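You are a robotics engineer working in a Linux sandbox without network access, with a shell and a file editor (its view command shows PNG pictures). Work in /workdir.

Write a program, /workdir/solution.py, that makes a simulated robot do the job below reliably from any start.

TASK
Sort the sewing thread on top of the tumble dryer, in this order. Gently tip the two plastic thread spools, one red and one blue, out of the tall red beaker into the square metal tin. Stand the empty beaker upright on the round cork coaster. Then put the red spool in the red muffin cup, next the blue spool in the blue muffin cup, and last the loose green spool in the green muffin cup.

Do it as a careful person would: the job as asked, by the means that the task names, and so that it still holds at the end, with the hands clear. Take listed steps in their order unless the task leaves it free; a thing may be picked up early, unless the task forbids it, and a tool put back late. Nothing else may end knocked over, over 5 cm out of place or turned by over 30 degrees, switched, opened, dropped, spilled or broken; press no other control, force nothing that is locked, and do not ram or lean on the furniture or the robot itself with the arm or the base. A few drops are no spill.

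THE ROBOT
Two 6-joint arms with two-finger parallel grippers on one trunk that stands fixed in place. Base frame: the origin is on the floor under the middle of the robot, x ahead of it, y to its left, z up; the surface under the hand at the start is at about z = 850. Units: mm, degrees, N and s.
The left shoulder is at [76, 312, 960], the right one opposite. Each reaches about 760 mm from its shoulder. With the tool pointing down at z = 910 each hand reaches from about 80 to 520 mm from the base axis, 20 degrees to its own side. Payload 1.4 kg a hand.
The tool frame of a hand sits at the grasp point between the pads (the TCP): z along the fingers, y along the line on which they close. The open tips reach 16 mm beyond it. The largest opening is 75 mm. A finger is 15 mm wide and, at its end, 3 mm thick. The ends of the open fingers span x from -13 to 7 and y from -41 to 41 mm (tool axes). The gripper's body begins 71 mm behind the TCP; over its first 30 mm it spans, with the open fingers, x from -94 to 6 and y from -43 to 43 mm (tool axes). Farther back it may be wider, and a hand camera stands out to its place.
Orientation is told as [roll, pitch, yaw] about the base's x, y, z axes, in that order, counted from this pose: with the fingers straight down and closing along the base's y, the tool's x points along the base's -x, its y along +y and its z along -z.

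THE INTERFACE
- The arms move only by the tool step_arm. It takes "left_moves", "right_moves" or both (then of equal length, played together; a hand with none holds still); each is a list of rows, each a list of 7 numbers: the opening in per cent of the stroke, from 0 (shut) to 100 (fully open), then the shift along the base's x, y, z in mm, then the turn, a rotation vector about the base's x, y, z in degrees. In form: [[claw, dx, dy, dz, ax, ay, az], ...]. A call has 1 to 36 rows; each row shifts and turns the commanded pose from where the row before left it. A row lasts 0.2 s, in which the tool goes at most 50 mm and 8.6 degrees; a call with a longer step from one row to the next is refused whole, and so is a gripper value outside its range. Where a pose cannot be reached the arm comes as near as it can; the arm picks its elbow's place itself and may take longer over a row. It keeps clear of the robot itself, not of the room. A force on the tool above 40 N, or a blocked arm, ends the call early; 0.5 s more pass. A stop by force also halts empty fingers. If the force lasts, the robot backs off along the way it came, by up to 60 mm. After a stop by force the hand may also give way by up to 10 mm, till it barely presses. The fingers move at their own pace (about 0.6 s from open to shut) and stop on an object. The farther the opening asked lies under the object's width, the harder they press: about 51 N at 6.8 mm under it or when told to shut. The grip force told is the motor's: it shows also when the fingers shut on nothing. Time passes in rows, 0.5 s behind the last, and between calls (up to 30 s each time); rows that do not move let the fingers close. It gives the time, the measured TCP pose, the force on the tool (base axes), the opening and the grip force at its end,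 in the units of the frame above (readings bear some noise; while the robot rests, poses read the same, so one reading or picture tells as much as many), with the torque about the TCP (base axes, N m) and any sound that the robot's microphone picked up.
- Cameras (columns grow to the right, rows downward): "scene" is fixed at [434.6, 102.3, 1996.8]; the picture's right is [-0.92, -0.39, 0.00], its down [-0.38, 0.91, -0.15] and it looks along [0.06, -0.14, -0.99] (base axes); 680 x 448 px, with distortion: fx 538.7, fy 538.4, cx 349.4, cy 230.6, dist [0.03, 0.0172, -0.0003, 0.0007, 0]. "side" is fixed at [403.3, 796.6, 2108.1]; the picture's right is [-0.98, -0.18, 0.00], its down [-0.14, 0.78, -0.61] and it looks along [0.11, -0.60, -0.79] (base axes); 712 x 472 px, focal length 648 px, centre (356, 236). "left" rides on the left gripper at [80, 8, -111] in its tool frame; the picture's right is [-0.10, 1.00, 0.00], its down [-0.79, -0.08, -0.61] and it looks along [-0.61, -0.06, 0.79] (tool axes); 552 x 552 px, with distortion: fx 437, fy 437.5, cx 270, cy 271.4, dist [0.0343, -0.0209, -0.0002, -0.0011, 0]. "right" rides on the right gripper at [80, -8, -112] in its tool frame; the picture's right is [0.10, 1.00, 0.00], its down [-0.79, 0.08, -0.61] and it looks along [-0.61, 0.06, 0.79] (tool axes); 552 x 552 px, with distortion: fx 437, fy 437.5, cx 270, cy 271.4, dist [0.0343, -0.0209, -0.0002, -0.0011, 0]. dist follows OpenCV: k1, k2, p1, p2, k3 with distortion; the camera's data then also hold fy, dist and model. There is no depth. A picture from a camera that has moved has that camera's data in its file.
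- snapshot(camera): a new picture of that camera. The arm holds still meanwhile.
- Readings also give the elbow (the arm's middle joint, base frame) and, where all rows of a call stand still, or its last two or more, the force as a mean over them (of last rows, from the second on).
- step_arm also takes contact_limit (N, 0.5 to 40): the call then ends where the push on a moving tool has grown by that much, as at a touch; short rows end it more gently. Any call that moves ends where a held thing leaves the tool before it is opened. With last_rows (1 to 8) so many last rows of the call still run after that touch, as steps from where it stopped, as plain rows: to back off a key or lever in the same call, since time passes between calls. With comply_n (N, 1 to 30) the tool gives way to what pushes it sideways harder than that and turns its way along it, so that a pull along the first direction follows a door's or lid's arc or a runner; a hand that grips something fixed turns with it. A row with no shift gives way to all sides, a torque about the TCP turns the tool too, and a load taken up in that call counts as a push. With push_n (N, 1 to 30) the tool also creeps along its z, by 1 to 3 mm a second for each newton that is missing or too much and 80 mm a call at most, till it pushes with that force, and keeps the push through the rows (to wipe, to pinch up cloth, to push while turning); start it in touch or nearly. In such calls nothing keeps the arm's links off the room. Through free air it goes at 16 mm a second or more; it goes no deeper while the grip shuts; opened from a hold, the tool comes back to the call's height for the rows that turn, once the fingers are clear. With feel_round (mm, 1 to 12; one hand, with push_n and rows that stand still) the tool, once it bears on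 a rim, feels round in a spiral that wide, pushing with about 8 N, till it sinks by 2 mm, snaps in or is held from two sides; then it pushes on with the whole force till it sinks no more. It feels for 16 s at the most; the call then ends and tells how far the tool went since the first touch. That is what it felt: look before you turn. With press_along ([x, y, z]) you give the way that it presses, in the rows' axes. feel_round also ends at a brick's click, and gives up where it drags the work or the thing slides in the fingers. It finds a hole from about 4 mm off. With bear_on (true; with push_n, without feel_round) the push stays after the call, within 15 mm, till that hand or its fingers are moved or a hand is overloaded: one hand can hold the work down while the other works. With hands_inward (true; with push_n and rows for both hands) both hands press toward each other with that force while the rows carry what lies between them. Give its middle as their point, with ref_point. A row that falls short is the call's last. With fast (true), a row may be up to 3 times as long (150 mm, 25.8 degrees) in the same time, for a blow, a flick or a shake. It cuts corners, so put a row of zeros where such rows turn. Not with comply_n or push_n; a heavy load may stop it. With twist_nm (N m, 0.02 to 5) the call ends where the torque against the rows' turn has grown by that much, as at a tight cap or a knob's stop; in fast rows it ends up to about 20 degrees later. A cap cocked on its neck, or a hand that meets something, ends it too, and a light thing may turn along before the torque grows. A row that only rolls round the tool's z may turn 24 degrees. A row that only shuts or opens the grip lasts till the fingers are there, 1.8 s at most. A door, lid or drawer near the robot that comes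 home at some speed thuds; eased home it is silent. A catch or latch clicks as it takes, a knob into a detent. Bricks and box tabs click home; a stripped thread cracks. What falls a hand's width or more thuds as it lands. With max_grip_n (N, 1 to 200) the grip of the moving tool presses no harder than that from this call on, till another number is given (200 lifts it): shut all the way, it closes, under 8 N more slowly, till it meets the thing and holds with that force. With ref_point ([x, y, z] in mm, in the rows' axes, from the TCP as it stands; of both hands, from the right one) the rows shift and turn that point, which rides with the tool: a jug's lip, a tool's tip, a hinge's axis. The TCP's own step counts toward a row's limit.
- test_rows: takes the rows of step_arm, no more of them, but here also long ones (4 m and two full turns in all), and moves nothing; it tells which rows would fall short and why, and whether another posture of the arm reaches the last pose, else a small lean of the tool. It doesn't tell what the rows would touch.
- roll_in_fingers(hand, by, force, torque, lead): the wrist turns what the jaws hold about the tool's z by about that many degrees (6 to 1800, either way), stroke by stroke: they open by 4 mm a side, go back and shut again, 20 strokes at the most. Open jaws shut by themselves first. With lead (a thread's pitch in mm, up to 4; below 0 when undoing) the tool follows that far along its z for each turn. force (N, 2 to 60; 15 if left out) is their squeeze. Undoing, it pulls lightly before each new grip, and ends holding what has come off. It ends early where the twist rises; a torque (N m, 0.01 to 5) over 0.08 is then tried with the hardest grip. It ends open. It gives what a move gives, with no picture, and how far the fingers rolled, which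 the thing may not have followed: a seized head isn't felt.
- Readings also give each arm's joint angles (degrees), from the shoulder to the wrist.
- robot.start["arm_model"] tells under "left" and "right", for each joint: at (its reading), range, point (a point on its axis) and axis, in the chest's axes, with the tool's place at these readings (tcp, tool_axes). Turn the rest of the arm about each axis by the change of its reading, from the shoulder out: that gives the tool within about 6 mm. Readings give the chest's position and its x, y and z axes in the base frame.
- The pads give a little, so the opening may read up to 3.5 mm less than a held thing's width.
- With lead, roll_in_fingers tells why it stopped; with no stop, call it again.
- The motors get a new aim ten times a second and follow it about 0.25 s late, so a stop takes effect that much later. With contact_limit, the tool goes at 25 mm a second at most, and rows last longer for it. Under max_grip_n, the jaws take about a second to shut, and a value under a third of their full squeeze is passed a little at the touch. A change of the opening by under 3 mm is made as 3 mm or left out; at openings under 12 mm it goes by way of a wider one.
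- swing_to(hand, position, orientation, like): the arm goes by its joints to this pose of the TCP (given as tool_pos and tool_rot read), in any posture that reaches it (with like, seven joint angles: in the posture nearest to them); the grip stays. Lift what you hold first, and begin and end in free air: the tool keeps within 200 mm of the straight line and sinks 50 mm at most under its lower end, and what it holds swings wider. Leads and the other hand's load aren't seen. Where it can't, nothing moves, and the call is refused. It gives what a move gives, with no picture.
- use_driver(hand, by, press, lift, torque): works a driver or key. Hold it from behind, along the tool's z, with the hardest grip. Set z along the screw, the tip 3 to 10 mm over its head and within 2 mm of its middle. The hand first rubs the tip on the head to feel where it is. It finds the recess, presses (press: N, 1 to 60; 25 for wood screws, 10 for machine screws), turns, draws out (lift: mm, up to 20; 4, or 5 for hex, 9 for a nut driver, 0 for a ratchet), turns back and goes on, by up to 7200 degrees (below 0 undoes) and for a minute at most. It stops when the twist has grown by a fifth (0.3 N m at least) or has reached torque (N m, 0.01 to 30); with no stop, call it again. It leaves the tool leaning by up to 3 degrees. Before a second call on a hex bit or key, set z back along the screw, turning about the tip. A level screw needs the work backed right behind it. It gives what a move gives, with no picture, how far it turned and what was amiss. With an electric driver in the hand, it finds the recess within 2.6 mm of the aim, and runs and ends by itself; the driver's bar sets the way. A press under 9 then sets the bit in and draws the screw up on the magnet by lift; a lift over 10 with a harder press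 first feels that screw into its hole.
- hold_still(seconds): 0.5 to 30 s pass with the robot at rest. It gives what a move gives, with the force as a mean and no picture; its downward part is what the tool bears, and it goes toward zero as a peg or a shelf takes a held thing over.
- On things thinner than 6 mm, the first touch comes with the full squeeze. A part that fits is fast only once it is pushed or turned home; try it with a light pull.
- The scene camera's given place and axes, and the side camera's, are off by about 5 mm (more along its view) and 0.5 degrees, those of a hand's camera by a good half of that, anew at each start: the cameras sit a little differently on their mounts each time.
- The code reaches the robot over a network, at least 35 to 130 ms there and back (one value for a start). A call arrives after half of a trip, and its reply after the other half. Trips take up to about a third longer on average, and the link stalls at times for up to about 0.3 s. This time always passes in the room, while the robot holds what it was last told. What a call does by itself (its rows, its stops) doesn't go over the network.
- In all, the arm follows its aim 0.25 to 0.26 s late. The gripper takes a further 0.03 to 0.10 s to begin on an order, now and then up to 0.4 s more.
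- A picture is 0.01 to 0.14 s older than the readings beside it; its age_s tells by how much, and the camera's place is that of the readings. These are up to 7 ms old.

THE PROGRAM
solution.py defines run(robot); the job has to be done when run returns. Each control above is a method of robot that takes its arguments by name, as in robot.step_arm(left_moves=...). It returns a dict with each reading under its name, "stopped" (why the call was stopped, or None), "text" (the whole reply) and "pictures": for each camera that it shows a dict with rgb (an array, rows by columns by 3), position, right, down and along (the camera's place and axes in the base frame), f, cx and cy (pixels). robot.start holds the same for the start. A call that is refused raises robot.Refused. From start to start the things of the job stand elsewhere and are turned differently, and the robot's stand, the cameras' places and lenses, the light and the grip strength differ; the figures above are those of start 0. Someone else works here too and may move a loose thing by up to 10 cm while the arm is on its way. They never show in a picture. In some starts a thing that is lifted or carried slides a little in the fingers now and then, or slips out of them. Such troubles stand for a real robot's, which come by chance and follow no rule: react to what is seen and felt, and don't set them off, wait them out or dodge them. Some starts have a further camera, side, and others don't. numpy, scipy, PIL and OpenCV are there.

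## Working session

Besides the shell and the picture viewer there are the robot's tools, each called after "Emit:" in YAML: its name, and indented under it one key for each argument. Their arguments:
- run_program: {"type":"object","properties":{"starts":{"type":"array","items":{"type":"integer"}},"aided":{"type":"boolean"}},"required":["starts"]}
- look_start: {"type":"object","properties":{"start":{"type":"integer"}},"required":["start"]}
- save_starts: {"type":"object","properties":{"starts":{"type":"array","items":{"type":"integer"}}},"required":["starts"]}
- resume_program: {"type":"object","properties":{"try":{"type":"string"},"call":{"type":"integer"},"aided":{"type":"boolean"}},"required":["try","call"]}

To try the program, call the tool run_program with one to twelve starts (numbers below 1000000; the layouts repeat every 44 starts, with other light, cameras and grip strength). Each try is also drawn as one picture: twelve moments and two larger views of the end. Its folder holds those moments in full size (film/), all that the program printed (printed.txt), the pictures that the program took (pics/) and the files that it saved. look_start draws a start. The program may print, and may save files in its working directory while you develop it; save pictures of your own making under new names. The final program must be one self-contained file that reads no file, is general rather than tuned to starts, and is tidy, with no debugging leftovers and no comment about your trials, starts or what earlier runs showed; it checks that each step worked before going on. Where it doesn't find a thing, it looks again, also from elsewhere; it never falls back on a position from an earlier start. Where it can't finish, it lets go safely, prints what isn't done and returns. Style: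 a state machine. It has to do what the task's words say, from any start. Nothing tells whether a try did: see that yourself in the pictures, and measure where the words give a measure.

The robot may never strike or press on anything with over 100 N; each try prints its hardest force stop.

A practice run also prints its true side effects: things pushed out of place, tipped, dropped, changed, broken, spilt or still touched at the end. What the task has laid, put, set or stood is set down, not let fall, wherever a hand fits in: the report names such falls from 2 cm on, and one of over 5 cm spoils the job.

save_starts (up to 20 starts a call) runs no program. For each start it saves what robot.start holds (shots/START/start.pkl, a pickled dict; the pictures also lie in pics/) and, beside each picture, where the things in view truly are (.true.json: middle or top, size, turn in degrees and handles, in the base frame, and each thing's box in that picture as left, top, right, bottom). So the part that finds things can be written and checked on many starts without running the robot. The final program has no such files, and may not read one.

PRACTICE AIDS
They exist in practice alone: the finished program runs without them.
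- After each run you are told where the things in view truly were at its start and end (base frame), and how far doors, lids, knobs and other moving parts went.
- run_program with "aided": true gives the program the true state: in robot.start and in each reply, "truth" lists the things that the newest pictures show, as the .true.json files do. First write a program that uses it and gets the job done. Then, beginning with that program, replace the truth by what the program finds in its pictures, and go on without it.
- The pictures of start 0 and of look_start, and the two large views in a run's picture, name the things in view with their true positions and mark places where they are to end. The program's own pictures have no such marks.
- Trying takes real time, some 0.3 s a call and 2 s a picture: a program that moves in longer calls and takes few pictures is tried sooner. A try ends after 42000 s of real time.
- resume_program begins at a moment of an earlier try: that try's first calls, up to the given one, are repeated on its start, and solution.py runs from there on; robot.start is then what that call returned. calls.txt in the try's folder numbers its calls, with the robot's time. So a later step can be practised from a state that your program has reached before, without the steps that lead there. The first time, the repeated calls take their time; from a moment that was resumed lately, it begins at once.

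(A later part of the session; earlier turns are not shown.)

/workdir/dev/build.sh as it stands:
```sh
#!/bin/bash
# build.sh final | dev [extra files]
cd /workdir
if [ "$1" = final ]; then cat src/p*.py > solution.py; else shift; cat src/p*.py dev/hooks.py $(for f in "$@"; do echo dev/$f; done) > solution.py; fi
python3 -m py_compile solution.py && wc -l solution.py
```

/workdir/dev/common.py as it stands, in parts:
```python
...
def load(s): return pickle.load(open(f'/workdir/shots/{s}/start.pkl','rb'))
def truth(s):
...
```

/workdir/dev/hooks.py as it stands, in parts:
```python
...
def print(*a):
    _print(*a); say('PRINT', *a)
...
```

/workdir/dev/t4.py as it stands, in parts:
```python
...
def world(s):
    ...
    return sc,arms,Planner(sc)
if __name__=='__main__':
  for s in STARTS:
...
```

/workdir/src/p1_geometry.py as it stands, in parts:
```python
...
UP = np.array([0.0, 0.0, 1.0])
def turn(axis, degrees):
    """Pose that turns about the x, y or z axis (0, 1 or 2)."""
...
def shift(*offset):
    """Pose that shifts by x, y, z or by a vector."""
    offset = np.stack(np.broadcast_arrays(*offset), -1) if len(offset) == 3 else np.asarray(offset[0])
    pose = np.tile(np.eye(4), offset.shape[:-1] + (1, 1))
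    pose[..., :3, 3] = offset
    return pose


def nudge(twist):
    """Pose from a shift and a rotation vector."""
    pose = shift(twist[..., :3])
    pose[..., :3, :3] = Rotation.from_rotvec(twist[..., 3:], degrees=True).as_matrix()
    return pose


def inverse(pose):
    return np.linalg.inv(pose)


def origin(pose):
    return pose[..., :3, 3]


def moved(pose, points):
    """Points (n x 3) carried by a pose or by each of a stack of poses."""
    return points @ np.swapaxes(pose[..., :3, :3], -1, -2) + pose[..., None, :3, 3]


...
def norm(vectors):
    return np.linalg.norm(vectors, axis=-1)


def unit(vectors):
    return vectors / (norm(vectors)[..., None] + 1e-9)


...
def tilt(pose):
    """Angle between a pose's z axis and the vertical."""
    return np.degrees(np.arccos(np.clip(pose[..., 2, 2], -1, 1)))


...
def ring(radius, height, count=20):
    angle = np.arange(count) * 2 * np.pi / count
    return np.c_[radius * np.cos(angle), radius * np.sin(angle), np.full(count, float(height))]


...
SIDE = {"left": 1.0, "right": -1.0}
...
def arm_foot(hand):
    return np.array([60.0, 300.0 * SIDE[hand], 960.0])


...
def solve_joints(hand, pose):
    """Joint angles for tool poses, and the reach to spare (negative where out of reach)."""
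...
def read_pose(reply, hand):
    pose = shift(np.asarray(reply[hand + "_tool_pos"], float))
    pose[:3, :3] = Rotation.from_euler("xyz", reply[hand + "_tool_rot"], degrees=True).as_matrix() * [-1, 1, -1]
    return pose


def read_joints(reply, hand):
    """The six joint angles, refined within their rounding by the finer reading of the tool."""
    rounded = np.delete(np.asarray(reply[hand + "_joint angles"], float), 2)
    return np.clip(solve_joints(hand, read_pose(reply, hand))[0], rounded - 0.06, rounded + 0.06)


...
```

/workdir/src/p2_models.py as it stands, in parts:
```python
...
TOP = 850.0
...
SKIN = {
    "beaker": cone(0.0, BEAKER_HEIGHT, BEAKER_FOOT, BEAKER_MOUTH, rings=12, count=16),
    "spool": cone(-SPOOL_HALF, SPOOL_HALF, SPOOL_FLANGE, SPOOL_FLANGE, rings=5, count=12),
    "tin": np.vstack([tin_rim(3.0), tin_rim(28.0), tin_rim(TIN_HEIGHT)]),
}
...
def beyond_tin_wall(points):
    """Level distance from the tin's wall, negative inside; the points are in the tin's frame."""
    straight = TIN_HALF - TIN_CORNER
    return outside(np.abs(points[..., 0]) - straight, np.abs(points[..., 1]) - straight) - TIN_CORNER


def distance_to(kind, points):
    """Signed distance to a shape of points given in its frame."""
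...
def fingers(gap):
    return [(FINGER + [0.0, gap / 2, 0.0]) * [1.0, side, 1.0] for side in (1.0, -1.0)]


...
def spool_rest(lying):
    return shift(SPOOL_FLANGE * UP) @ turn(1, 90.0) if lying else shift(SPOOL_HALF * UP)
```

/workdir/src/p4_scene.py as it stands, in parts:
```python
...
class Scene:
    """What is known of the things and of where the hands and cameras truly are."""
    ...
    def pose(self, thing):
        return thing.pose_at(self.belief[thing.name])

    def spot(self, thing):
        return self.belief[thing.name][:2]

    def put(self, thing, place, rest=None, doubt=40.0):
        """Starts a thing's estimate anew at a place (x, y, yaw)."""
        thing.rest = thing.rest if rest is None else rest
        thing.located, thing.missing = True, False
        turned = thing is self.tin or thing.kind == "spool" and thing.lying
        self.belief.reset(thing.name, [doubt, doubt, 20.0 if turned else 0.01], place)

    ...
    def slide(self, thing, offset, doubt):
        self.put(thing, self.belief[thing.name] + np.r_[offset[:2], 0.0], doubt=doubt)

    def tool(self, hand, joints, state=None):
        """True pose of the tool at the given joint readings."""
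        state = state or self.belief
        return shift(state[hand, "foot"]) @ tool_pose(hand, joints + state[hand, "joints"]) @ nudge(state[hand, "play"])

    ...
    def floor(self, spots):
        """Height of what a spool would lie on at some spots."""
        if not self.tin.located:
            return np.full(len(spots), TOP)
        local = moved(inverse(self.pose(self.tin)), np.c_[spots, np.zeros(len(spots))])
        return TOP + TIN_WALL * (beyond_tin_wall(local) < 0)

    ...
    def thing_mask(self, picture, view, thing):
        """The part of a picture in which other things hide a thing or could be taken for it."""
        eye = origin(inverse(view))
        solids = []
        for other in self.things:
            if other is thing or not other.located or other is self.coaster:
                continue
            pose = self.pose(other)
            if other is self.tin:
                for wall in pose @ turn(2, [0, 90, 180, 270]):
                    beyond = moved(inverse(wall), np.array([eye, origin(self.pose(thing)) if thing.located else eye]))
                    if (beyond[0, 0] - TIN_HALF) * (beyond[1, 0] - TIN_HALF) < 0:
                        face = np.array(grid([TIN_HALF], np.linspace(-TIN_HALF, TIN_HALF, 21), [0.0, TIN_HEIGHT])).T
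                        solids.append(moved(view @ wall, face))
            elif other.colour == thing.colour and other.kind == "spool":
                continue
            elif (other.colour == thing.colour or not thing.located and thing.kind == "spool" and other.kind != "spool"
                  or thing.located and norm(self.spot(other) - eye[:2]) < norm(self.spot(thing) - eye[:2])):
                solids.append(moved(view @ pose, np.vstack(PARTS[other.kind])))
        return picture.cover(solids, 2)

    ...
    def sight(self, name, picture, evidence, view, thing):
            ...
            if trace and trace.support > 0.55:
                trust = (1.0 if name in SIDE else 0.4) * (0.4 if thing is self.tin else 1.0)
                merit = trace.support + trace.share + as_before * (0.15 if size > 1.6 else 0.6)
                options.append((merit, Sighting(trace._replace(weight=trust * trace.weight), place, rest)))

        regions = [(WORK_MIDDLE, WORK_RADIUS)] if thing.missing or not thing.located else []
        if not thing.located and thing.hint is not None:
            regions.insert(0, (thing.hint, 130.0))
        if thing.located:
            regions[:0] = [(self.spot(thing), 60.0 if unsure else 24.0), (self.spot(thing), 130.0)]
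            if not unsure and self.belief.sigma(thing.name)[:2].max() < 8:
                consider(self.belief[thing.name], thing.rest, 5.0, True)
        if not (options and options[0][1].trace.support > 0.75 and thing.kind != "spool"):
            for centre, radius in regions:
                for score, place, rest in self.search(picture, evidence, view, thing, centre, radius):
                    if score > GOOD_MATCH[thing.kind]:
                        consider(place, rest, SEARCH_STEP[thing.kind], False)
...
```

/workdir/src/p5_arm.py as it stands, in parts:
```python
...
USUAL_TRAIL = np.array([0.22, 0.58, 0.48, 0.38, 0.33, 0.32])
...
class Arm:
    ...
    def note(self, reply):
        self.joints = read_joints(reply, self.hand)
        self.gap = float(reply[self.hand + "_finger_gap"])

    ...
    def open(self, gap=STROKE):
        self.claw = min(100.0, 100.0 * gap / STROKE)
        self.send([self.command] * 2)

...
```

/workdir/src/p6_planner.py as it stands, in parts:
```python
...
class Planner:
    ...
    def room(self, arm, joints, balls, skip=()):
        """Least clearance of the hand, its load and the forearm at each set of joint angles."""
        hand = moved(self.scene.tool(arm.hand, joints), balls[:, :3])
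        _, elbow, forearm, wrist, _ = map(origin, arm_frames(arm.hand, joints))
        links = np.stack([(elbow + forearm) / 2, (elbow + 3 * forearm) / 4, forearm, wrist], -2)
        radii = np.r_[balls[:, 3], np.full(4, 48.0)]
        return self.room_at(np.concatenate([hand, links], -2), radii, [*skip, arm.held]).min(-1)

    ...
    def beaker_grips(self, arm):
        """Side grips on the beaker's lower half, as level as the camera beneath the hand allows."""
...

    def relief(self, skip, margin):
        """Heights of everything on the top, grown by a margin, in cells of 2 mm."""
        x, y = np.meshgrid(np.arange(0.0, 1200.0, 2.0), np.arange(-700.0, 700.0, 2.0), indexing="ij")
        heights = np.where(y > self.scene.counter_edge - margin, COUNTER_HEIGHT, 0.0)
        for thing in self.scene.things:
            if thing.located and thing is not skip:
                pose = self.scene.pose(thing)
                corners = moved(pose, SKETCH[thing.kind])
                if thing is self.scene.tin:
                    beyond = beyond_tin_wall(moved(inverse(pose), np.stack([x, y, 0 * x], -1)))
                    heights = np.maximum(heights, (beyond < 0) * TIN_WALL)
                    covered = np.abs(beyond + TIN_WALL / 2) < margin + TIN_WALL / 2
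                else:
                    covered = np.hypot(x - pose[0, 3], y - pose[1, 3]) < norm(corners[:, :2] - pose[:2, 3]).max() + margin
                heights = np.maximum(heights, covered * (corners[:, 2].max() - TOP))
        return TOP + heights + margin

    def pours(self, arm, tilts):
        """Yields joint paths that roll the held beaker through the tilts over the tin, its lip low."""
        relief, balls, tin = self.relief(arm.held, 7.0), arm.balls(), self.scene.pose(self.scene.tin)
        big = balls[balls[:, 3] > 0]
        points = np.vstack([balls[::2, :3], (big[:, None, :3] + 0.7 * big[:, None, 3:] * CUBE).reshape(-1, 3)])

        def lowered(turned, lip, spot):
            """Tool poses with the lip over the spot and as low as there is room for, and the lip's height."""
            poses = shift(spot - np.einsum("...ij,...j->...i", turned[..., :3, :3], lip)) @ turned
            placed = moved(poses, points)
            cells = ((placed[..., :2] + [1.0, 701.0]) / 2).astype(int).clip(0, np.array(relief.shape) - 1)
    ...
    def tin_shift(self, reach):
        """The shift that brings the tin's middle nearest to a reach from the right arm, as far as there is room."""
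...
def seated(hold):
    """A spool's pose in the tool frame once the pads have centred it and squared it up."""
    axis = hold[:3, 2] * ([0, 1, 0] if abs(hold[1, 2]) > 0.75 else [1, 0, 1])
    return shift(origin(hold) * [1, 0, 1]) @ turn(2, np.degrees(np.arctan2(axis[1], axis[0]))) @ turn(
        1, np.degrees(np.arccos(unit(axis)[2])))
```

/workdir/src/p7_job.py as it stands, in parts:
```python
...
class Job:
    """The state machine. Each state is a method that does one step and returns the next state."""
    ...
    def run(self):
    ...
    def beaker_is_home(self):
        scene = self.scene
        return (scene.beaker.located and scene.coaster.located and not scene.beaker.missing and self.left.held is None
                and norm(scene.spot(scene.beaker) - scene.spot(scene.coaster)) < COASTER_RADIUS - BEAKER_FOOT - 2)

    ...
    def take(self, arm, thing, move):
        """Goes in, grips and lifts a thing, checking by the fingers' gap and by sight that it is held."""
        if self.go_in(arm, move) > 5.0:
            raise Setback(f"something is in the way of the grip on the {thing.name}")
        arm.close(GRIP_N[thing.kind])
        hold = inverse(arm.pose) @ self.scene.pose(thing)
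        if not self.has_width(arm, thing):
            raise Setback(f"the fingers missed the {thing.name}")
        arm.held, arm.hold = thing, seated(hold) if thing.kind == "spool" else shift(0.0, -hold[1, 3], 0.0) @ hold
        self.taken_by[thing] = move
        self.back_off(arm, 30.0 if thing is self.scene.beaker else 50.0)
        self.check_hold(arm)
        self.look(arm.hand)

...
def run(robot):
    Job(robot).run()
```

```bash
cd /workdir/dev && cat > mock.py <<'E'
from t4 import *
import traceback
class Mock:
    class Refused(Exception): pass
    def __init__(s,n):
        s.start=load(n); T=truth(n); s.rng=np.random.default_rng(n); s.t=0; s.n=0
        s.P={h:read_pose(s.start,h) for h in SIDE}; s.gap={h:75. for h in SIDE}; s.held={}
        s.X={k.replace('_',' '):shift(*T[k][:2],TOP+(20 if 'spool' in k else 0))@turn(2,T['tin_yaw'] if k=='tin' else 0) for k in T if k not in('dial','tin_yaw')}
        s.tin0=origin(s.X['tin']).copy(); s.incup={}; s.notes=[]
    def reply(s):
        r={'stopped':None}
        for h,P in s.P.items():
            r[h+'_tool_pos']=origin(P); r[h+'_tool_rot']=Rotation.from_matrix(P[:3,:3]*[-1,1,-1]).as_euler('xyz',degrees=True)
            r[h+'_joint angles']=np.insert(solve_joints(h,P)[0],2,0); r[h+'_finger_gap']=s.gap[h]
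        return r
    def hold_still(s,seconds): s.t+=seconds; return s.reply()
    def step_arm(s,max_grip_n=None,**kw):
        (k,rows),=kw.items(); h=k[:-6]; s.n+=1; s.t+=.2*len(rows)+.6; assert 1<=len(rows)<=36
        for row in rows:
            row=np.array(row); assert norm(row[1:4])<=50 and norm(row[4:])<=8.6 and 0<=row[0]<=100,row
            P0=s.P[h]; P=nudge(row[1:])@P0; P[:3,3]=origin(P0)+row[1:4]; s.P[h]=P
            if h in s.held and row[0]>0:
                n,H=s.held.pop(h)
                if 'spool' in n:
                    c=n.replace('spool','cup'); d=origin(s.X[n])-origin(s.X[c]); s.notes.append('%s d%.0f z%.0f'%(n[0],norm(d[:2]),d[2])); del s.X[n]
            if h in s.held:
                n,H=s.held[h]; old=origin(s.X[n]).copy(); s.X[n]=P@H
                if n=='tin':
                    for m in('red spool','blue spool'):
                        if m in s.X: s.X[m]=shift((origin(s.X[n])-old)*[1,1,0])@s.X[m]
                if n=='beaker' and tilt(s.X[n])>110 and 'red spool' not in s.X and not s.incup:
                    s.incup={1:1}; B=s.X[n]; lip=moved(B,ring(40,130,36)); lip=lip[lip[:,2].argmin()]; fl=unit(B[:3,2]*[1,1,0]); Ti=inverse(s.X['tin'])
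                    s.notes.append('lip %.0f %s flow %.0f'%(lip[2]-850,moved(Ti,lip[None])[0,:2].round(),np.degrees(np.arctan2(fl[1],fl[0]))))
                    for m in('red spool','blue spool'):
                        while 1:
                            p=moved(Ti,(lip+fl*s.rng.uniform(50,170)+s.rng.normal(0,30,3))[None])[0,:2]; y=s.rng.uniform(0,180)
                            if abs(p[0])>75: y=90
                            elif abs(p[1])>75: y=0
                            e=np.abs([np.cos(np.radians(y)),np.sin(np.radians(y))]); lim=96-20*e-13.9*e[::-1]
                            X=s.X['tin']@shift(*np.clip(p,-lim,lim),4.)@turn(2,y)@spool_rest(True)
                            if m=='red spool' or distance_to('spool',moved(inverse(s.X['red spool'])@X,SKIN['spool'])).min()>0 and norm(origin(X)-origin(s.X['red spool']))>28: break
                        s.X[m]=X
            elif row[0]==0 and max_grip_n:
                d={n:(distance_to(n.split()[-1],moved(inverse(X),origin(P)[None]))[0]) for n,X in s.X.items() if 'cup' not in n}
                n=min(d,key=d.get); s.gap[h]=0
                if d[n]<4:
                    H=inverse(P)@s.X[n]; s.held[h]=(n,seated(H) if 'spool' in n else H); s.gap[h]={'beaker':67,'tin':3}.get(n,39 if abs(H[1,2])>.75 else 24)
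            else:
                s.gap[h]=row[0]*.75; tips=moved(P,np.vstack(fingers(s.gap[h]))); dv=(origin(P)-origin(P0))*[1,1,0]
                for m in('red spool','blue spool'):
                    if m in s.X and 1<norm(dv)<5 and abs(row[3])<1.5 and distance_to('spool',moved(inverse(s.X[m]),tips)).min()<0: s.X[m]=shift(dv*.8)@s.X[m]
        return s.reply()
def look(self,camera):
    r=self.robot; r.t+=.1; r.looks=getattr(r,'looks',0)+1; held=[a.held for a in self.arms.values()]; seen=[]
    for t in self.scene.things:
        if t.sought and t not in held and t.name in r.X:
            X=r.X[t.name]; ly=t.kind=='spool' and tilt(X)>45; yaw=np.degrees(np.arctan2(*X[1::-1,2 if ly else 0]))
            self.scene.put(t,[*origin(X)[:2],yaw if ly or t.kind=='tin' else 0],shift(self.scene.floor(origin(X)[None,:2])[0]*UP)@spool_rest(ly) if t.kind=='spool' else None,1.); seen.append(t)
    self.scene.counter_edge=max(self.scene.counter_edge,*(r.X[k][1,3]+50 for k in('beaker','coaster') if k not in [getattr(h,'name',0) for h in held]))
    return seen
Job.look=look; Scene.update=lambda *a:[]; Scene.follow_hand=lambda *a:None; USUAL_TRAIL*=0
SEQ=[]
def _w(name,ab):
    f=getattr(Job,name)
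    def g(self): SEQ.append(ab); return f(self)
    setattr(Job,name,g)
for n,ab in dict(draw_tin='D',take_beaker='B',pour='P',stand_beaker='S',take_spool='t',free_spool='F',put_spool='p',return_tin='R',finish='.',recover='!',give_up='X').items(): _w(n,ab)
if __name__=='__main__':
  for n in (map(int,sys.argv[1:])):
    SEQ.clear(); m=Mock(n); t0=time.time(); j=Job(m)
    for t in j.scene.things: t.located=False
    look(j,'scene')
    try: j.run()
    except Exception: print(traceback.format_exc()[-900:])
    print(n,''.join(SEQ),m.notes,'tin %.0f'%norm(origin(m.X['tin'])-m.tin0),'calls',m.n,'looks',m.looks,'t %.0f cpu %.0f'%(m.t,time.time()-t0),flush=True)
E
(python3 mock.py 1 26 > a.txt 2>&1 &  python3 mock.py 34 14 > b.txt 2>&1; wait; cat a.txt b.txt)
```

```text
Done.
1 BPStFtptFtptp. ['lip 16 [26.  6.] flow -106', 'r d0 z22', 'b d0 z26', 'g d0 z27'] tin 0 calls 82 looks 36 t 182 cpu 29
Done.
26 DBPStFtptFtptpR. ['lip 13 [21.  7.] flow -109', 'r d0 z34', 'b d2 z28', 'g d10 z42'] tin 0 calls 100 looks 45 t 243 cpu 32
Done.
34 DBPStptFtptpR. ['lip 15 [24.  1.] flow -105', 'r d0 z21', 'b d1 z22', 'g d6 z47'] tin 0 calls 92 looks 43 t 223 cpu 19
Done.
14 BPStptptp. ['lip 23 [ 30. -25.] flow 40', 'r d0 z21', 'b d0 z24', 'g d1 z29'] tin 0 calls 67 looks 31 t 156 cpu 9
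```

View /workdir/dev/z.png

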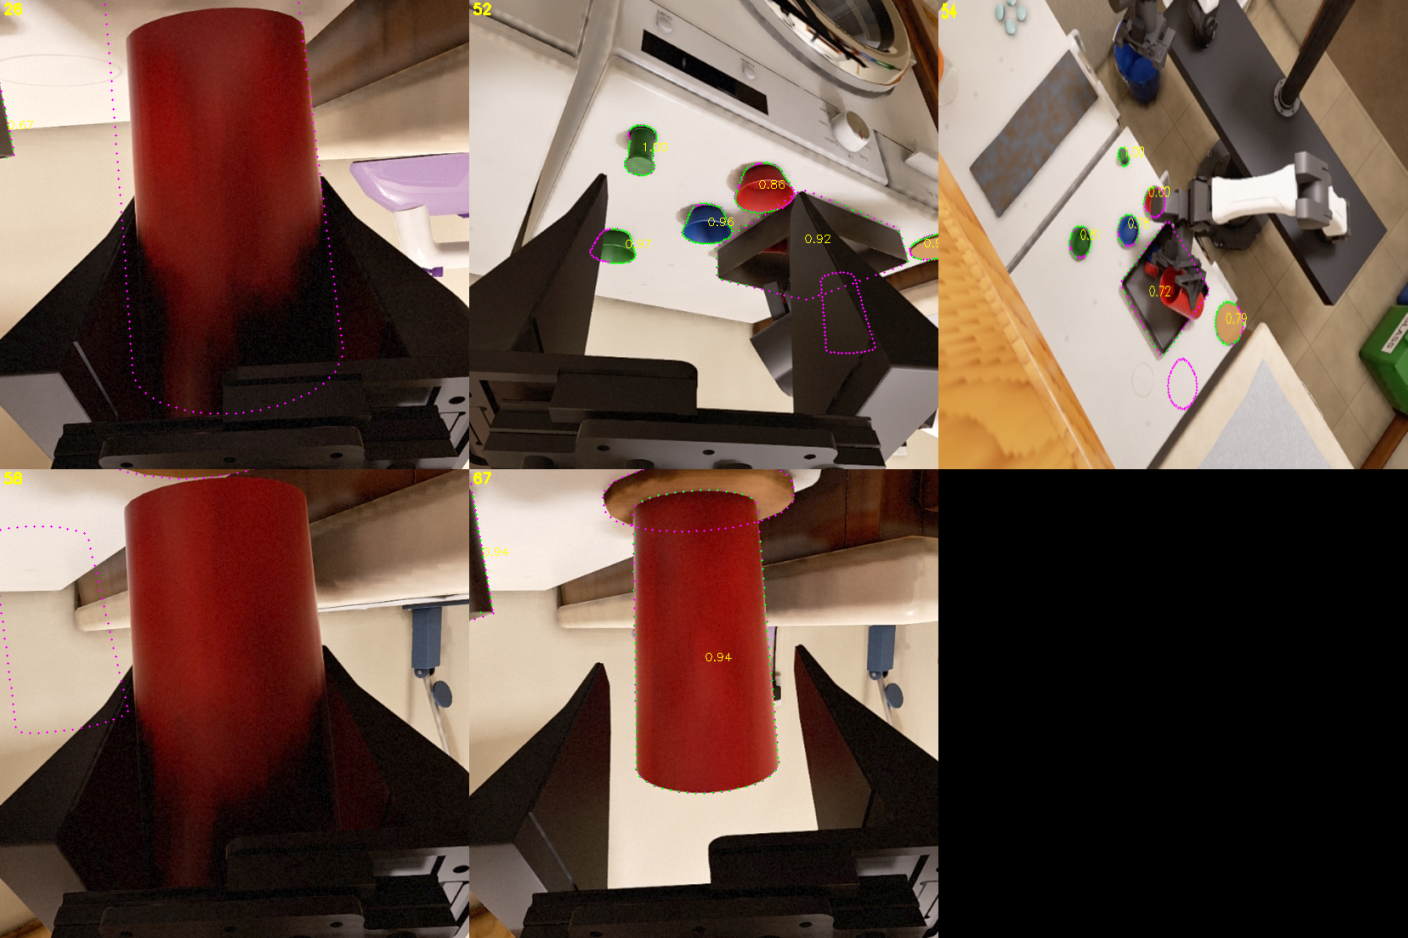

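```bash
cd /workdir && python3 - <<'E'
def sub(f,a,b,c=1):
    s=open(f).read(); assert a in s,(f,a); open(f,'w').write(s.replace(a,b,c))
f='src/p4_scene.py'
sub(f,'''            elif (other.colour == thing.colour or not thing.located''','''            elif (other.colour == thing.colour or thing is self.coaster or not thing.located''')
f='src/p7_job.py'
sub(f,'''        self.taken_by[thing] = move
''','''        thing.located, self.taken_by[thing] = False, move
''')
sub(f," and not scene.beaker.missing and self.left.held is None\n"," and not scene.beaker.missing\n")
f='src/p6_planner.py'
sub(f,"radii, [*skip, arm.held]).min(-1)","radii, skip).min(-1)")
sub(f,"def relief(self, skip, margin):","def relief(self, margin):")
sub(f,"if thing.located and thing is not skip:","if thing.located:")
sub(f,"self.relief(arm.held, 7.0)","self.relief(7.0)")
E
cd dev; cat > t.py <<'E'
from t4 import *
for s in map(int,sys.argv[1:]):
    sc,arms,pl=world(s); a=arms['left']; t0=time.time()
    if norm(sc.spot(sc.tin)-arm_foot('right')[:2])>655: d=pl.tin_shift(585); sc.slide(sc.tin,d,1.)
    o=f'{s} L={norm(sc.spot(sc.tin)-arm_foot("left")[:2]):.0f} R={norm(sc.spot(sc.tin)-arm_foot("right")[:2]):.0f}'
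    m=next(pl.beaker_grips(a)); a.held=sc.beaker; a.hold=inverse(m.pose)@sc.pose(sc.beaker); a.gap=68; a.joints=m.joints; sc.beaker.located=False
    for w in (.25,.45,.8):
        pl.pours.__globals__['RUN_WORTH']=w
        p=next(pl.pours(a,np.arange(40,125,4.)),None)
        B=sc.tool('left',p)@a.hold; lip=moved(B,ring(40,130,36)); low=lip[np.arange(len(p)),lip[...,2].argmin(1)]; fl=unit(B[-4,:3,2]*[1,1,0])
        run=np.arange(0,250.)[(beyond_tin_wall(moved(inverse(sc.pose(sc.tin)),low[-4]+np.arange(0,250.)[:,None]*fl))>-4).argmax()]
        o+=' | lip %s at %s flow %.0f run %.0f q5 %.0f'%(np.interp([104,112,124],tilt(B),low[:,2]-854).round(),(low[-4,:2]-sc.spot(sc.tin)).round(),np.degrees(np.arctan2(fl[1],fl[0])),run,p[-1,4])
    print(o,'%.1fs'%(time.time()-t0),flush=True)
E
(python3 t.py 0 1 2 4 6 10 > a.txt 2>&1 &  python3 t.py 14 21 24 26 30 40 > b.txt 2>&1; wait; cat a.txt b.txt)
```

```text
0 L=631 R=586 | lip [19.  7.  6.] at [18. 11.] flow -107 run 121 q5 145 | lip [19.  7.  6.] at [18. 11.] flow -107 run 121 q5 145 | lip [35. 26.  8.] at [23. 43.] flow -112 run 166 q5 140 1.5s
1 L=545 R=589 | lip [21. 11.  7.] at [33.  4.] flow -108 run 105 q5 146 | lip [29. 16.  8.] at [-26. -33.] flow 51 run 166 q5 35 | lip [29. 16.  8.] at [-26. -33.] flow 51 run 166 q5 35 1.3s
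2 L=515 R=506 | lip [28.  8.  6.] at [31. 12.] flow -115 run 124 q5 142 | lip [28.  8.  6.] at [31. 12.] flow -115 run 124 q5 142 | lip [38. 28.  9.] at [24. 52.] flow -107 run 160 q5 145 1.3s
4 L=633 R=583 | lip [28. 11.  5.] at [-29. -17.] flow 46 run 139 q5 35 | lip [37. 24. 22.] at [-48. -39.] flow 38 run 186 q5 32 | lip [37. 24. 22.] at [-48. -39.] flow 38 run 186 q5 32 1.3s
6 L=600 R=607 | lip [19.  7.  7.] at [5. 7.] flow -111 run 123 q5 140 | lip [28.  7.  6.] at [31. 14.] flow -108 run 119 q5 141 | lip [28.  7.  6.] at [31. 14.] flow -108 run 119 q5 141 1.4s
10 L=494 R=559 | lip [27. 16.  9.] at [-21. -37.] flow 52 run 170 q5 41 | lip [27. 16.  9.] at [-21. -37.] flow 52 run 170 q5 41 | lip [27. 16.  9.] at [-21. -37.] flow 52 run 170 q5 41 1.3s
14 L=559 R=512 | lip [32. 15.  6.] at [-26. -30.] flow 42 run 165 q5 36 | lip [32. 15.  6.] at [-26. -30.] flow 42 run 165 q5 36 | lip [32. 15.  6.] at [-26. -30.] flow 42 run 165 q5 36 1.5s
21 L=570 R=575 | lip [19. 10.  6.] at [26. 18.] flow -110 run 134 q5 145 | lip [19. 10.  6.] at [26. 18.] flow -110 run 134 q5 145 | lip [35. 19.  6.] at [22. 32.] flow -110 run 151 q5 144 1.3s
24 L=571 R=582 | lip [26. 13.  9.] at [30.  7.] flow -110 run 112 q5 146 | lip [37. 19.  9.] at [-46. -25.] flow 41 run 158 q5 30 | lip [37. 19.  9.] at [-46. -25.] flow 41 run 158 q5 30 1.3s
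26 L=551 R=587 | lip [20.  7.  7.] at [17. 15.] flow -110 run 144 q5 140 | lip [19. 12.  6.] at [28. 21.] flow -107 run 139 q5 141 | lip [35. 19. 13.] at [22. 34.] flow -107 run 157 q5 141 1.4s
30 L=637 R=638 | lip [23.  8.  6.] at [-11.   3.] flow -104 run 100 q5 147 | lip [38. 30. 13.] at [-22.  44.] flow -92 run 139 q5 154 | lip [39. 32. 22.] at [-34.  57.] flow -84 run 154 q5 158 1.4s
40 L=610 R=650 | lip [26. 11.  9.] at [-25.  16.] flow -93 run 111 q5 152 | lip [34. 19. 13.] at [-42. -32.] flow 51 run 159 q5 36 | lip [37. 23. 20.] at [-42. -44.] flow 43 run 193 q5 31 1.3s
```

```bash
cd /workdir && dev/build.sh dev && cd dev && python3 mock.py 2
```

```text
1884 solution.py
Done.
2 BPStptptp. ['lip 14 [-32.  -7.] flow -113', 'r d1 z26', 'b d1 z26', 'g d2 z30'] tin 0 calls 67 looks 31 t 157 cpu 7
```

Emit:
run_program:
  starts: [2,4,14,21,26]
  aided: true

```text
start 2: the program ran to its end; ended at 245 s after 153 calls; force stops 0; side effects: none; picture: runs/007_start2/film.png
truly, at the start (base frame, mm): plastic beaker middle [610.0, 214.0, 915.0], turned 61.0 degrees; square cake tin middle [473.0, -8.0, 875.0], turned -172.0 degrees; coaster middle [391.0, 180.0, 852.0], turned 82.0 degrees; thread spool middle [603.0, 203.0, 875.0], turned 56.0 degrees; silicone muffin cup middle [479.0, -190.0, 866.0], turned 0.0 degrees; thread spool middle [616.0, 226.0, 878.0], turned 56.0 degrees; silicone muffin cup middle [670.0, -161.0, 866.0], turned 150.0 degrees; thread spool middle [545.0, -265.0, 870.0], turned 132.0 degrees; silicone muffin cup middle [782.0, -207.0, 866.0], turned -50.0 degrees; tumble dryer water tank middle [418.0, 168.0, 768.0], slid to 0.0 (shut 0.0, open 200.0); tumble dryer start button middle [344.0, -275.0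, 760.0], slid to -0.0 (shut 0.0, open 2.0); washing machine soap drawer middle [447.0, -454.0, 770.0], slid to 0.0 (shut 0.0, open 200.0); tumble dryer program dial middle [336.0, -15.0, 776.0], turned to -0.0 degrees (shut 0.0, open 315.0); gym towel middle [590.0, -510.0, 856.0], its own corners [[802.0, -587.0, 853.0], [802.0, -580.0, 859.0], [381.0, -580.0, 859.0], [381.0, -584.0, 853.0]], 52% lying open; linen napkin middle [521.0, 521.0, 914.0], its own corners [[363.0, 344.0, 916.0], [686.0, 365.0, 915.0], [672.0, 687.0, 917.0], [349.0, 667.0, 915.0]], 100% lying open; washing machine program dial middle [356.0, -635.0, 776.0], turned to -0.0 degrees (shut 0.0, open 315.0)
truly, at the end (base frame, mm): plastic beaker middle [387.0, 183.0, 920.0], turned 29.0 degrees; square cake tin middle [473.0, -8.0, 875.0], turned -172.0 degrees; coaster middle [391.0, 180.0, 852.0], turned 82.0 degrees; thread spool middle [479.0, -190.0, 873.0], turned -77.0 degrees; silicone muffin cup middle [479.0, -190.0, 866.0], turned 0.0 degrees; thread spool middle [669.0, -163.0, 872.0], turned 147.0 degrees; silicone muffin cup middle [670.0, -163.0, 866.0], turned 151.0 degrees; thread spool middle [773.0, -206.0, 879.0], turned 97.0 degrees; silicone muffin cup middle [782.0, -206.0, 866.0], turned -46.0 degrees; tumble dryer power button middle [344.0, -170.0, 760.0], slid to -0.0 (shut 0.0, open 2.0); tumble dryer water tank middle [418.0, 168.0, 768.0], slid to 0.0 (shut 0.0, open 200.0); linen napkin middle [521.0, 521.0, 914.0], its own corners [[363.0, 344.0, 916.0], [686.0, 365.0, 915.0], [672.0, 687.0, 917.0], [349.0, 667.0, 915.0]], 100% lying open; washing machine soap drawer middle [447.0, -454.0, 770.0], slid to 0.0 (shut 0.0, open 200.0); tumble dryer program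 dial middle [336.0, -15.0, 776.0], turned to -0.0 degrees (shut 0.0, open 315.0); gym towel middle [590.0, -510.0, 856.0], its own corners [[802.0, -587.0, 853.0], [802.0, -580.0, 859.0], [381.0, -580.0, 859.0], [381.0, -584.0, 853.0]], 52% lying open; washing machine program dial middle [356.0, -635.0, 776.0], turned to -0.0 degrees (shut 0.0, open 315.0)
truly, parts that move: tumble dryer water tank slides from 0 (shut) to 200 (open) mm: 0 at the start, 0 to 0 on the way, 0 at the end; tumble dryer start button slides from 0 (shut) to 2 (open) mm: -0 at the start, -0 to -0 on the way, -0 at the end; washing machine soap drawer slides from 0 (shut) to 200 (open) mm: 0 at the start, 0 to 0 on the way, 0 at the end; tumble dryer program dial turns from 0 (shut) to 315 (open) degrees: -0 at the start, -0 to -0 on the way, -0 at the end; washing machine program dial turns from 0 (shut) to 315 (open) degrees: -0 at the start, -0 to -0 on the way, -0 at the end; tumble dryer power button slides from 0 (shut) to 2 (open) mm: -0 at the start, -0 to -0 on the way, -0 at the end; iron heat dial turns from 0 (shut) to 270 (open) degrees: 0 at the start, 0 to 0 on the way, 0 at the end
Done.
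calls 153 robot time 244.4 real 1123 cpu 13

start 4: the program ran to its end; ended at 559 s after 350 calls; force stops 0; side effects: silicone muffin cup was pushed out of place; silicone muffin cup is still touched; picture: runs/007_start4/film.png
truly, at the start (base frame, mm): plastic beaker middle [590.0, 227.0, 915.0], turned -71.0 degrees; square cake tin middle [587.0, -51.0, 875.0], turned -104.0 degrees; coaster middle [453.0, 163.0, 852.0], turned -122.0 degrees; thread spool middle [586.0, 239.0, 875.0], turned -63.0 degrees; silicone muffin cup middle [460.0, -222.0, 866.0], turned 0.0 degrees; thread spool middle [595.0, 213.0, 877.0], turned -64.0 degrees; silicone muffin cup middle [550.0, -222.0, 866.0], turned 0.0 degrees; thread spool middle [414.0, -301.0, 870.0], turned 35.0 degrees; silicone muffin cup middle [754.0, -285.0, 866.0], turned -53.0 degrees; tumble dryer start button middle [394.0, -275.0, 760.0], slid to -0.0 (shut 0.0, open 2.0); tumble dryer power button middle [394.0, -170.0, 760.0], slid to -0.0 (shut 0.0, open 2.0); washing machine soap drawer middle [497.0, -454.0, 770.0], slid to 0.0 (shut 0.0, open 200.0); tumble dryer water tank middle [468.0, 168.0, 768.0], slid to 0.0 (shut 0.0, open 200.0); tumble dryer program dial middle [386.0, -15.0, 776.0], turned to -0.0 degrees (shut 0.0, open 315.0); gym towel middle [640.0, -510.0, 856.0], its own corners [[852.0, -587.0, 853.0], [852.0, -580.0, 859.0], [431.0, -580.0, 859.0], [431.0, -584.0, 853.0]], 52% lying open; linen napkin middle [571.0, 521.0, 914.0], its own corners [[413.0, 344.0, 916.0], [736.0, 365.0, 915.0], [722.0, 687.0, 917.0], [399.0, 667.0, 915.0]], 100% lying open
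truly, at the end (base frame, mm): plastic beaker middle [463.0, 159.0, 920.0], turned -127.0 degrees; square cake tin middle [586.0, -50.0, 875.0], turned -104.0 degrees; coaster middle [453.0, 163.0, 852.0], turned -122.0 degrees; thread spool middle [461.0, -221.0, 872.0], turned 132.0 degrees; silicone muffin cup middle [461.0, -221.0, 866.0], turned 3.0 degrees; thread spool middle [290.0, -306.0, 1046.0], turned 120.0 degrees; silicone muffin cup middle [289.0, -307.0, 1040.0], turned 45.0 degrees; thread spool middle [437.0, -269.0, 864.0], turned -34.0 degrees; silicone muffin cup middle [754.0, -285.0, 866.0], turned -53.0 degrees; tumble dryer start button middle [394.0, -275.0, 760.0], slid to -0.0 (shut 0.0, open 2.0); tumble dryer power button middle [394.0, -170.0, 760.0], slid to -0.0 (shut 0.0, open 2.0); tumble dryer water tank middle [468.0, 168.0, 768.0], slid to 0.0 (shut 0.0, open 200.0); washing machine soap drawer middle [497.0, -454.0, 770.0], slid to 0.0 (shut 0.0, open 200.0); linen napkin middle [571.0, 521.0, 914.0], its own corners [[413.0, 344.0, 916.0], [736.0, 365.0, 915.0], [722.0, 687.0, 917.0], [399.0, 667.0, 915.0]], 100% lying open; tumble dryer program dial middle [386.0, -15.0, 776.0], turned to -0.0 degrees (shut 0.0, open 315.0); washing machine program dial middle [406.0, -635.0, 776.0], turned to -0.0 degrees (shut 0.0, open 315.0)
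truly, parts that move: tumble dryer start button slides from 0 (shut) to 2 (open) mm: -0 at the start, -0 to -0 on the way, -0 at the end; tumble dryer power button slides from 0 (shut) to 2 (open) mm: -0 at the start, -0 to -0 on the way, -0 at the end; washing machine soap drawer slides from 0 (shut) to 200 (open) mm: 0 at the start, 0 to 0 on the way, 0 at the end; tumble dryer water tank slides from 0 (shut) to 200 (open) mm: 0 at the start, 0 to 0 on the way, 0 at the end; tumble dryer program dial turns from 0 (shut) to 315 (open) degrees: -0 at the start, -0 to -0 on the way, -0 at the end; washing machine program dial turns from 0 (shut) to 315 (open) degrees: -0 at the start, -0 to -0 on the way, -0 at the end; laundry cabinet right drawer slides from 0 (shut) to 370 (open) mm: 0 at the start, 0 to 0 on the way, 0 at the end
Setback: something is in the way of the grip on the green spool
Setback: the blue cup is nowhere to be seen
Setback: the blue cup is nowhere to be seen
Setback: the right arm stopped: right hand out of reach, approached as far as the arm can
Setback: the right arm stopped: right hand out of reach, approached as far as the arm can
Setback: the right arm stopped: right hand out of reach, approached as far as the arm can
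Setback: the right arm stopped: right hand out of reach, approached as far as the arm can
Setback: the right arm stopped: right hand out of reach, approached as far as the arm can
Setback: the right arm stopped: right hand out of reach, approached as far as the arm can
Not done: the green spool is not in its cup.
calls 350 robot time 558.6 real 2626 cpu 30

start 14: the program ran to its end; ended at 171 s after 126 calls; force stops 0; side effects: none; picture: runs/007_start14/film.png
truly, at the start (base frame, mm): plastic beaker middle [522.0, 131.0, 915.0], turned 31.0 degrees; square cake tin middle [502.0, -42.0, 875.0], turned -91.0 degrees; coaster middle [386.0, 120.0, 852.0], turned 0.0 degrees; thread spool middle [511.0, 124.0, 875.0], turned 25.0 degrees; silicone muffin cup middle [376.0, -240.0, 866.0], turned 0.0 degrees; thread spool middle [534.0, 137.0, 878.0], turned 26.0 degrees; silicone muffin cup middle [497.0, -235.0, 866.0], turned 110.0 degrees; thread spool middle [451.0, -324.0, 870.0], turned 151.0 degrees; silicone muffin cup middle [600.0, -293.0, 866.0], turned -34.0 degrees; tumble dryer start button middle [344.0, -325.0, 760.0], slid to -0.0 (shut 0.0, open 2.0); tumble dryer power button middle [344.0, -220.0, 760.0], slid to -0.0 (shut 0.0, open 2.0); tumble dryer program dial middle [336.0, -65.0, 776.0], turned to -0.0 degrees (shut 0.0, open 315.0); washing machine soap drawer middle [447.0, -504.0, 770.0], slid to 0.0 (shut 0.0, open 200.0); linen napkin middle [521.0, 471.0, 914.0], its own corners [[363.0, 294.0, 916.0], [686.0, 315.0, 915.0], [672.0, 637.0, 917.0], [349.0, 617.0, 915.0]], 100% lying open; laundry cabinet right drawer middle [504.0, 497.0, 778.0], slid to 0.0 (shut 0.0, open 370.0); gym towel middle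 [590.0, -560.0, 856.0], its own corners [[802.0, -637.0, 853.0], [802.0, -630.0, 859.0], [381.0, -630.0, 859.0], [381.0, -634.0, 853.0]], 52% lying open
truly, at the end (base frame, mm): plastic beaker middle [527.0, 133.0, 915.0], turned 23.0 degrees; square cake tin middle [502.0, -42.0, 875.0], turned -91.0 degrees; coaster middle [386.0, 120.0, 852.0], turned 0.0 degrees; thread spool middle [579.0, 31.0, 868.0], turned -91.0 degrees; silicone muffin cup middle [376.0, -240.0, 866.0], turned 0.0 degrees; thread spool middle [521.0, 24.0, 868.0], turned -61.0 degrees; silicone muffin cup middle [497.0, -235.0, 866.0], turned 110.0 degrees; thread spool middle [451.0, -324.0, 870.0], turned 151.0 degrees; silicone muffin cup middle [600.0, -293.0, 866.0], turned -34.0 degrees; tumble dryer power button middle [344.0, -220.0, 760.0], slid to -0.0 (shut 0.0, open 2.0); linen napkin middle [521.0, 471.0, 914.0], its own corners [[363.0, 294.0, 916.0], [686.0, 315.0, 915.0], [672.0, 637.0, 917.0], [349.0, 617.0, 915.0]], 100% lying open; tumble dryer water tank middle [418.0, 118.0, 768.0], slid to 0.0 (shut 0.0, open 200.0); tumble dryer program dial middle [336.0, -65.0, 776.0], turned to -0.0 degrees (shut 0.0, open 315.0); washing machine soap drawer middle [447.0, -504.0, 770.0], slid to 0.0 (shut 0.0, open 200.0); gym towel middle [590.0, -560.0, 856.0], its own corners [[802.0, -637.0, 853.0], [802.0, -630.0, 859.0], [381.0, -630.0, 859.0], [381.0, -634.0, 853.0]], 52% lying open
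truly, parts that move: tumble dryer start button slides from 0 (shut) to 2 (open) mm: -0 at the start, -0 to -0 on the way, -0 at the end; tumble dryer power button slides from 0 (shut) to 2 (open) mm: -0 at the start, -0 to -0 on the way, -0 at the end; tumble dryer program dial turns from 0 (shut) to 315 (open) degrees: -0 at the start, -0 to -0 on the way, -0 at the end; washing machine soap drawer slides from 0 (shut) to 200 (open) mm: 0 at the start, 0 to 0 on the way, 0 at the end; laundry cabinet right drawer slides from 0 (shut) to 370 (open) mm: 0 at the start, 0 to 0 on the way, 0 at the end; tumble dryer water tank slides from 0 (shut) to 200 (open) mm: 0 at the start, 0 to 0 on the way, 0 at the end
Setback: there is no way to stand the beaker on the coaster
Setback: there is no way to stand the beaker on the coaster
Setback: there is no way to stand the beaker on the coaster
Setback: there is no way to stand the beaker on the coaster
Setback: there is no way to stand the beaker on the coaster
Setback: there is no way to stand the beaker on the coaster
Setback: there is no way to stand the beaker on the coaster
Setback: there is no way to stand the beaker on the coaster
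Setback: there is no way to stand the beaker on the coaster
Setback: there is no way to stand the beaker on the coaster
Setback: there is no way to stand the beaker on the coaster
Setback: there is no way to stand the beaker on the coaster
Setback: there is no way to stand the beaker on the coaster
Setback: there is no way to stand the beaker on the coaster
Setback: there is no way to stand the beaker on the coaster
Not done: the beaker is not on the coaster; the red spool is not in its cup; the blue spool is not in its cup; the green spool is not in its cup.
calls 126 robot time 171.3 real 968 cpu 51

start 21: the program ran to its end; ended at 300 s after 192 calls; force stops 0; side effects: none; picture: runs/007_start21/film.png
truly, at the start (base frame, mm): plastic beaker middle [677.0, 228.0, 915.0], turned 3.0 degrees; square cake tin middle [548.0, 5.0, 875.0], turned 17.0 degrees; coaster middle [523.0, 209.0, 852.0], turned -78.0 degrees; thread spool middle [664.0, 227.0, 875.0], turned 11.0 degrees; silicone muffin cup middle [551.0, -190.0, 866.0], turned 0.0 degrees; thread spool middle [691.0, 229.0, 877.0], turned 10.0 degrees; silicone muffin cup middle [641.0, -190.0, 866.0], turned 0.0 degrees; thread spool middle [468.0, -187.0, 870.0], turned -110.0 degrees; silicone muffin cup middle [810.0, -228.0, 866.0], turned -43.0 degrees; tumble dryer start button middle [444.0, -275.0, 760.0], slid to -0.0 (shut 0.0, open 2.0); tumble dryer power button middle [444.0, -170.0, 760.0], slid to -0.0 (shut 0.0, open 2.0); washing machine soap drawer middle [547.0, -454.0, 770.0], slid to 0.0 (shut 0.0, open 200.0); tumble dryer water tank middle [518.0, 168.0, 768.0], slid to 0.0 (shut 0.0, open 200.0); tumble dryer program dial middle [436.0, -15.0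, 776.0], turned to -0.0 degrees (shut 0.0, open 315.0); gym towel middle [690.0, -510.0, 856.0], its own corners [[902.0, -587.0, 853.0], [902.0, -580.0, 859.0], [481.0, -580.0, 859.0], [481.0, -584.0, 853.0]], 52% lying open; linen napkin middle [621.0, 521.0, 914.0], its own corners [[463.0, 344.0, 916.0], [786.0, 365.0, 915.0], [772.0, 687.0, 917.0], [449.0, 667.0, 915.0]], 100% lying open
truly, at the end (base frame, mm): plastic beaker middle [520.0, 210.0, 920.0], turned -28.0 degrees; square cake tin middle [548.0, 5.0, 875.0], turned 17.0 degrees; coaster middle [523.0, 209.0, 852.0], turned -78.0 degrees; thread spool middle [553.0, -190.0, 873.0], turned -77.0 degrees; silicone muffin cup middle [553.0, -190.0, 866.0], turned 1.0 degrees; thread spool middle [642.0, -193.0, 872.0], turned -48.0 degrees; silicone muffin cup middle [642.0, -193.0, 866.0], turned -2.0 degrees; thread spool middle [809.0, -229.0, 875.0], turned -161.0 degrees; silicone muffin cup middle [810.0, -228.0, 866.0], turned -43.0 degrees; tumble dryer start button middle [444.0, -275.0, 760.0], slid to -0.0 (shut 0.0, open 2.0); tumble dryer power button middle [444.0, -170.0, 760.0], slid to -0.0 (shut 0.0, open 2.0); tumble dryer water tank middle [518.0, 168.0, 768.0], slid to 0.0 (shut 0.0, open 200.0); washing machine soap drawer middle [547.0, -454.0, 770.0], slid to 0.0 (shut 0.0, open 200.0); tumble dryer program dial middle [436.0, -15.0, 776.0], turned to -0.0 degrees (shut 0.0, open 315.0); linen napkin middle [621.0, 521.0, 914.0], its own corners [[463.0, 344.0, 916.0], [786.0, 365.0, 915.0], [772.0, 687.0, 917.0], [449.0, 667.0, 915.0]], 100% lying open
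truly, parts that move: tumble dryer start button slides from 0 (shut) to 2 (open) mm: -0 at the start, -0 to -0 on the way, -0 at the end; tumble dryer power button slides from 0 (shut) to 2 (open) mm: -0 at the start, -0 to -0 on the way, -0 at the end; washing machine soap drawer slides from 0 (shut) to 200 (open) mm: 0 at the start, 0 to 0 on the way, 0 at the end; tumble dryer water tank slides from 0 (shut) to 200 (open) mm: 0 at the start, 0 to 0 on the way, 0 at the end; tumble dryer program dial turns from 0 (shut) to 315 (open) degrees: -0 at the start, -0 to -0 on the way, -0 at the end; laundry cabinet right drawer slides from 0 (shut) to 370 (open) mm: 0 at the start, 0 to 0 on the way, 0 at the end; tumble dryer door turns from 0 (shut) to 130 (open) degrees: 0 at the start, 0 to 0 on the way, 0 at the end
Done.
calls 192 robot time 299.6 real 1296 cpu 21

start 26: the program ran to its end; ended at 891 s after 504 calls; force stops 0; side effects: square cake tin was pushed out of place; picture: runs/007_start26/film.png
truly, at the start (base frame, mm): plastic beaker middle [738.0, 285.0, 915.0], turned -117.0 degrees; square cake tin middle [779.0, 76.0, 875.0], turned 24.0 degrees; coaster middle [539.0, 273.0, 852.0], turned -86.0 degrees; thread spool middle [744.0, 296.0, 875.0], turned -122.0 degrees; silicone muffin cup middle [598.0, -154.0, 866.0], turned -12.0 degrees; thread spool middle [732.0, 273.0, 878.0], turned -122.0 degrees; silicone muffin cup middle [704.0, -140.0, 866.0], turned 0.0 degrees; thread spool middle [527.0, -194.0, 870.0], turned -173.0 degrees; silicone muffin cup middle [809.0, -195.0, 866.0], turned -154.0 degrees; tumble dryer start button middle [444.0, -225.0, 760.0], slid to -0.0 (shut 0.0, open 2.0); washing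 machine soap drawer middle [547.0, -404.0, 770.0], slid to 0.0 (shut 0.0, open 200.0); tumble dryer power button middle [444.0, -120.0, 760.0], slid to -0.0 (shut 0.0, open 2.0); tumble dryer water tank middle [518.0, 218.0, 768.0], slid to 0.0 (shut 0.0, open 200.0); washing machine program dial middle [456.0, -585.0, 776.0], turned to -0.0 degrees (shut 0.0, open 315.0); tumble dryer program dial middle [436.0, 35.0, 776.0], turned to -0.0 degrees (shut 0.0, open 315.0); gym towel middle [690.0, -460.0, 856.0], its own corners [[902.0, -537.0, 853.0], [902.0, -530.0, 859.0], [481.0, -530.0, 859.0], [481.0, -534.0, 853.0]], 52% lying open
truly, at the end (base frame, mm): plastic beaker middle [535.0, 270.0, 920.0], turned -137.0 degrees; square cake tin middle [544.0, 33.0, 875.0], turned 25.0 degrees; coaster middle [539.0, 273.0, 852.0], turned -86.0 degrees; thread spool middle [599.0, -157.0, 874.0], turned -45.0 degrees; silicone muffin cup middle [598.0, -156.0, 866.0], turned -16.0 degrees; thread spool middle [498.0, -63.0, 868.0], turned 25.0 degrees; silicone muffin cup middle [704.0, -140.0, 866.0], turned 0.0 degrees; thread spool middle [527.0, -194.0, 870.0], turned -173.0 degrees; silicone muffin cup middle [809.0, -195.0, 866.0], turned -154.0 degrees; tumble dryer start button middle [444.0, -225.0, 760.0], slid to -0.0 (shut 0.0, open 2.0); tumble dryer water tank middle [518.0, 218.0, 768.0], slid to 0.0 (shut 0.0, open 200.0); tumble dryer power button middle [444.0, -120.0, 760.0], slid to -0.0 (shut 0.0, open 2.0); washing machine soap drawer middle [547.0, -404.0, 770.0], slid to 0.0 (shut 0.0, open 200.0); tumble dryer program dial middle [436.0, 35.0, 776.0], turned to -0.0 degrees (shut 0.0, open 315.0); washing machine program dial middle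 [456.0, -585.0, 776.0], turned to -0.0 degrees (shut 0.0, open 315.0); linen napkin middle [621.0, 571.0, 914.0], its own corners [[463.0, 394.0, 916.0], [786.0, 415.0, 915.0], [772.0, 737.0, 917.0], [449.0, 717.0, 915.0]], 100% lying open
truly, parts that move: tumble dryer start button slides from 0 (shut) to 2 (open) mm: -0 at the start, -0 to -0 on the way, -0 at the end; washing machine soap drawer slides from 0 (shut) to 200 (open) mm: 0 at the start, 0 to 0 on the way, 0 at the end; tumble dryer power button slides from 0 (shut) to 2 (open) mm: -0 at the start, -0 to -0 on the way, -0 at the end; tumble dryer water tank slides from 0 (shut) to 200 (open) mm: 0 at the start, 0 to 0 on the way, 0 at the end; washing machine program dial turns from 0 (shut) to 315 (open) degrees: -0 at the start, -0 to -0 on the way, -0 at the end; tumble dryer program dial turns from 0 (shut) to 315 (open) degrees: -0 at the start, -0 to -0 on the way, -0 at the end; laundry cabinet right drawer slides from 0 (shut) to 370 (open) mm: 0 at the start, 0 to 0 on the way, 0 at the end; iron heat dial turns from 0 (shut) to 270 (open) degrees: 0 at the start, 0 to 0 on the way, 0 at the end
Setback: the place of the blue spool doesn't settle
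Setback: the place of the blue spool doesn't settle
Setback: the place of the blue spool doesn't settle
Setback: the place of the blue spool doesn't settle
Setback: the place of the blue spool doesn't settle
Setback: the place of the blue spool doesn't settle
Setback: the place of the blue spool doesn't settle
Setback: the blue spool can't be freed
Setback: the blue spool can't be freed
Setback: the blue spool can't be freed
Setback: the blue spool can't be freed
Setback: the blue spool can't be freed
Setback: the blue spool can't be freed
Setback: the blue spool can't be freed
Setback: the blue spool can't be freed
Not done: the blue spool is not in its cup; the green spool is not in its cup; the tin is not back in its place.
calls 504 robot time 890.8 real 3678 cpu 376
```

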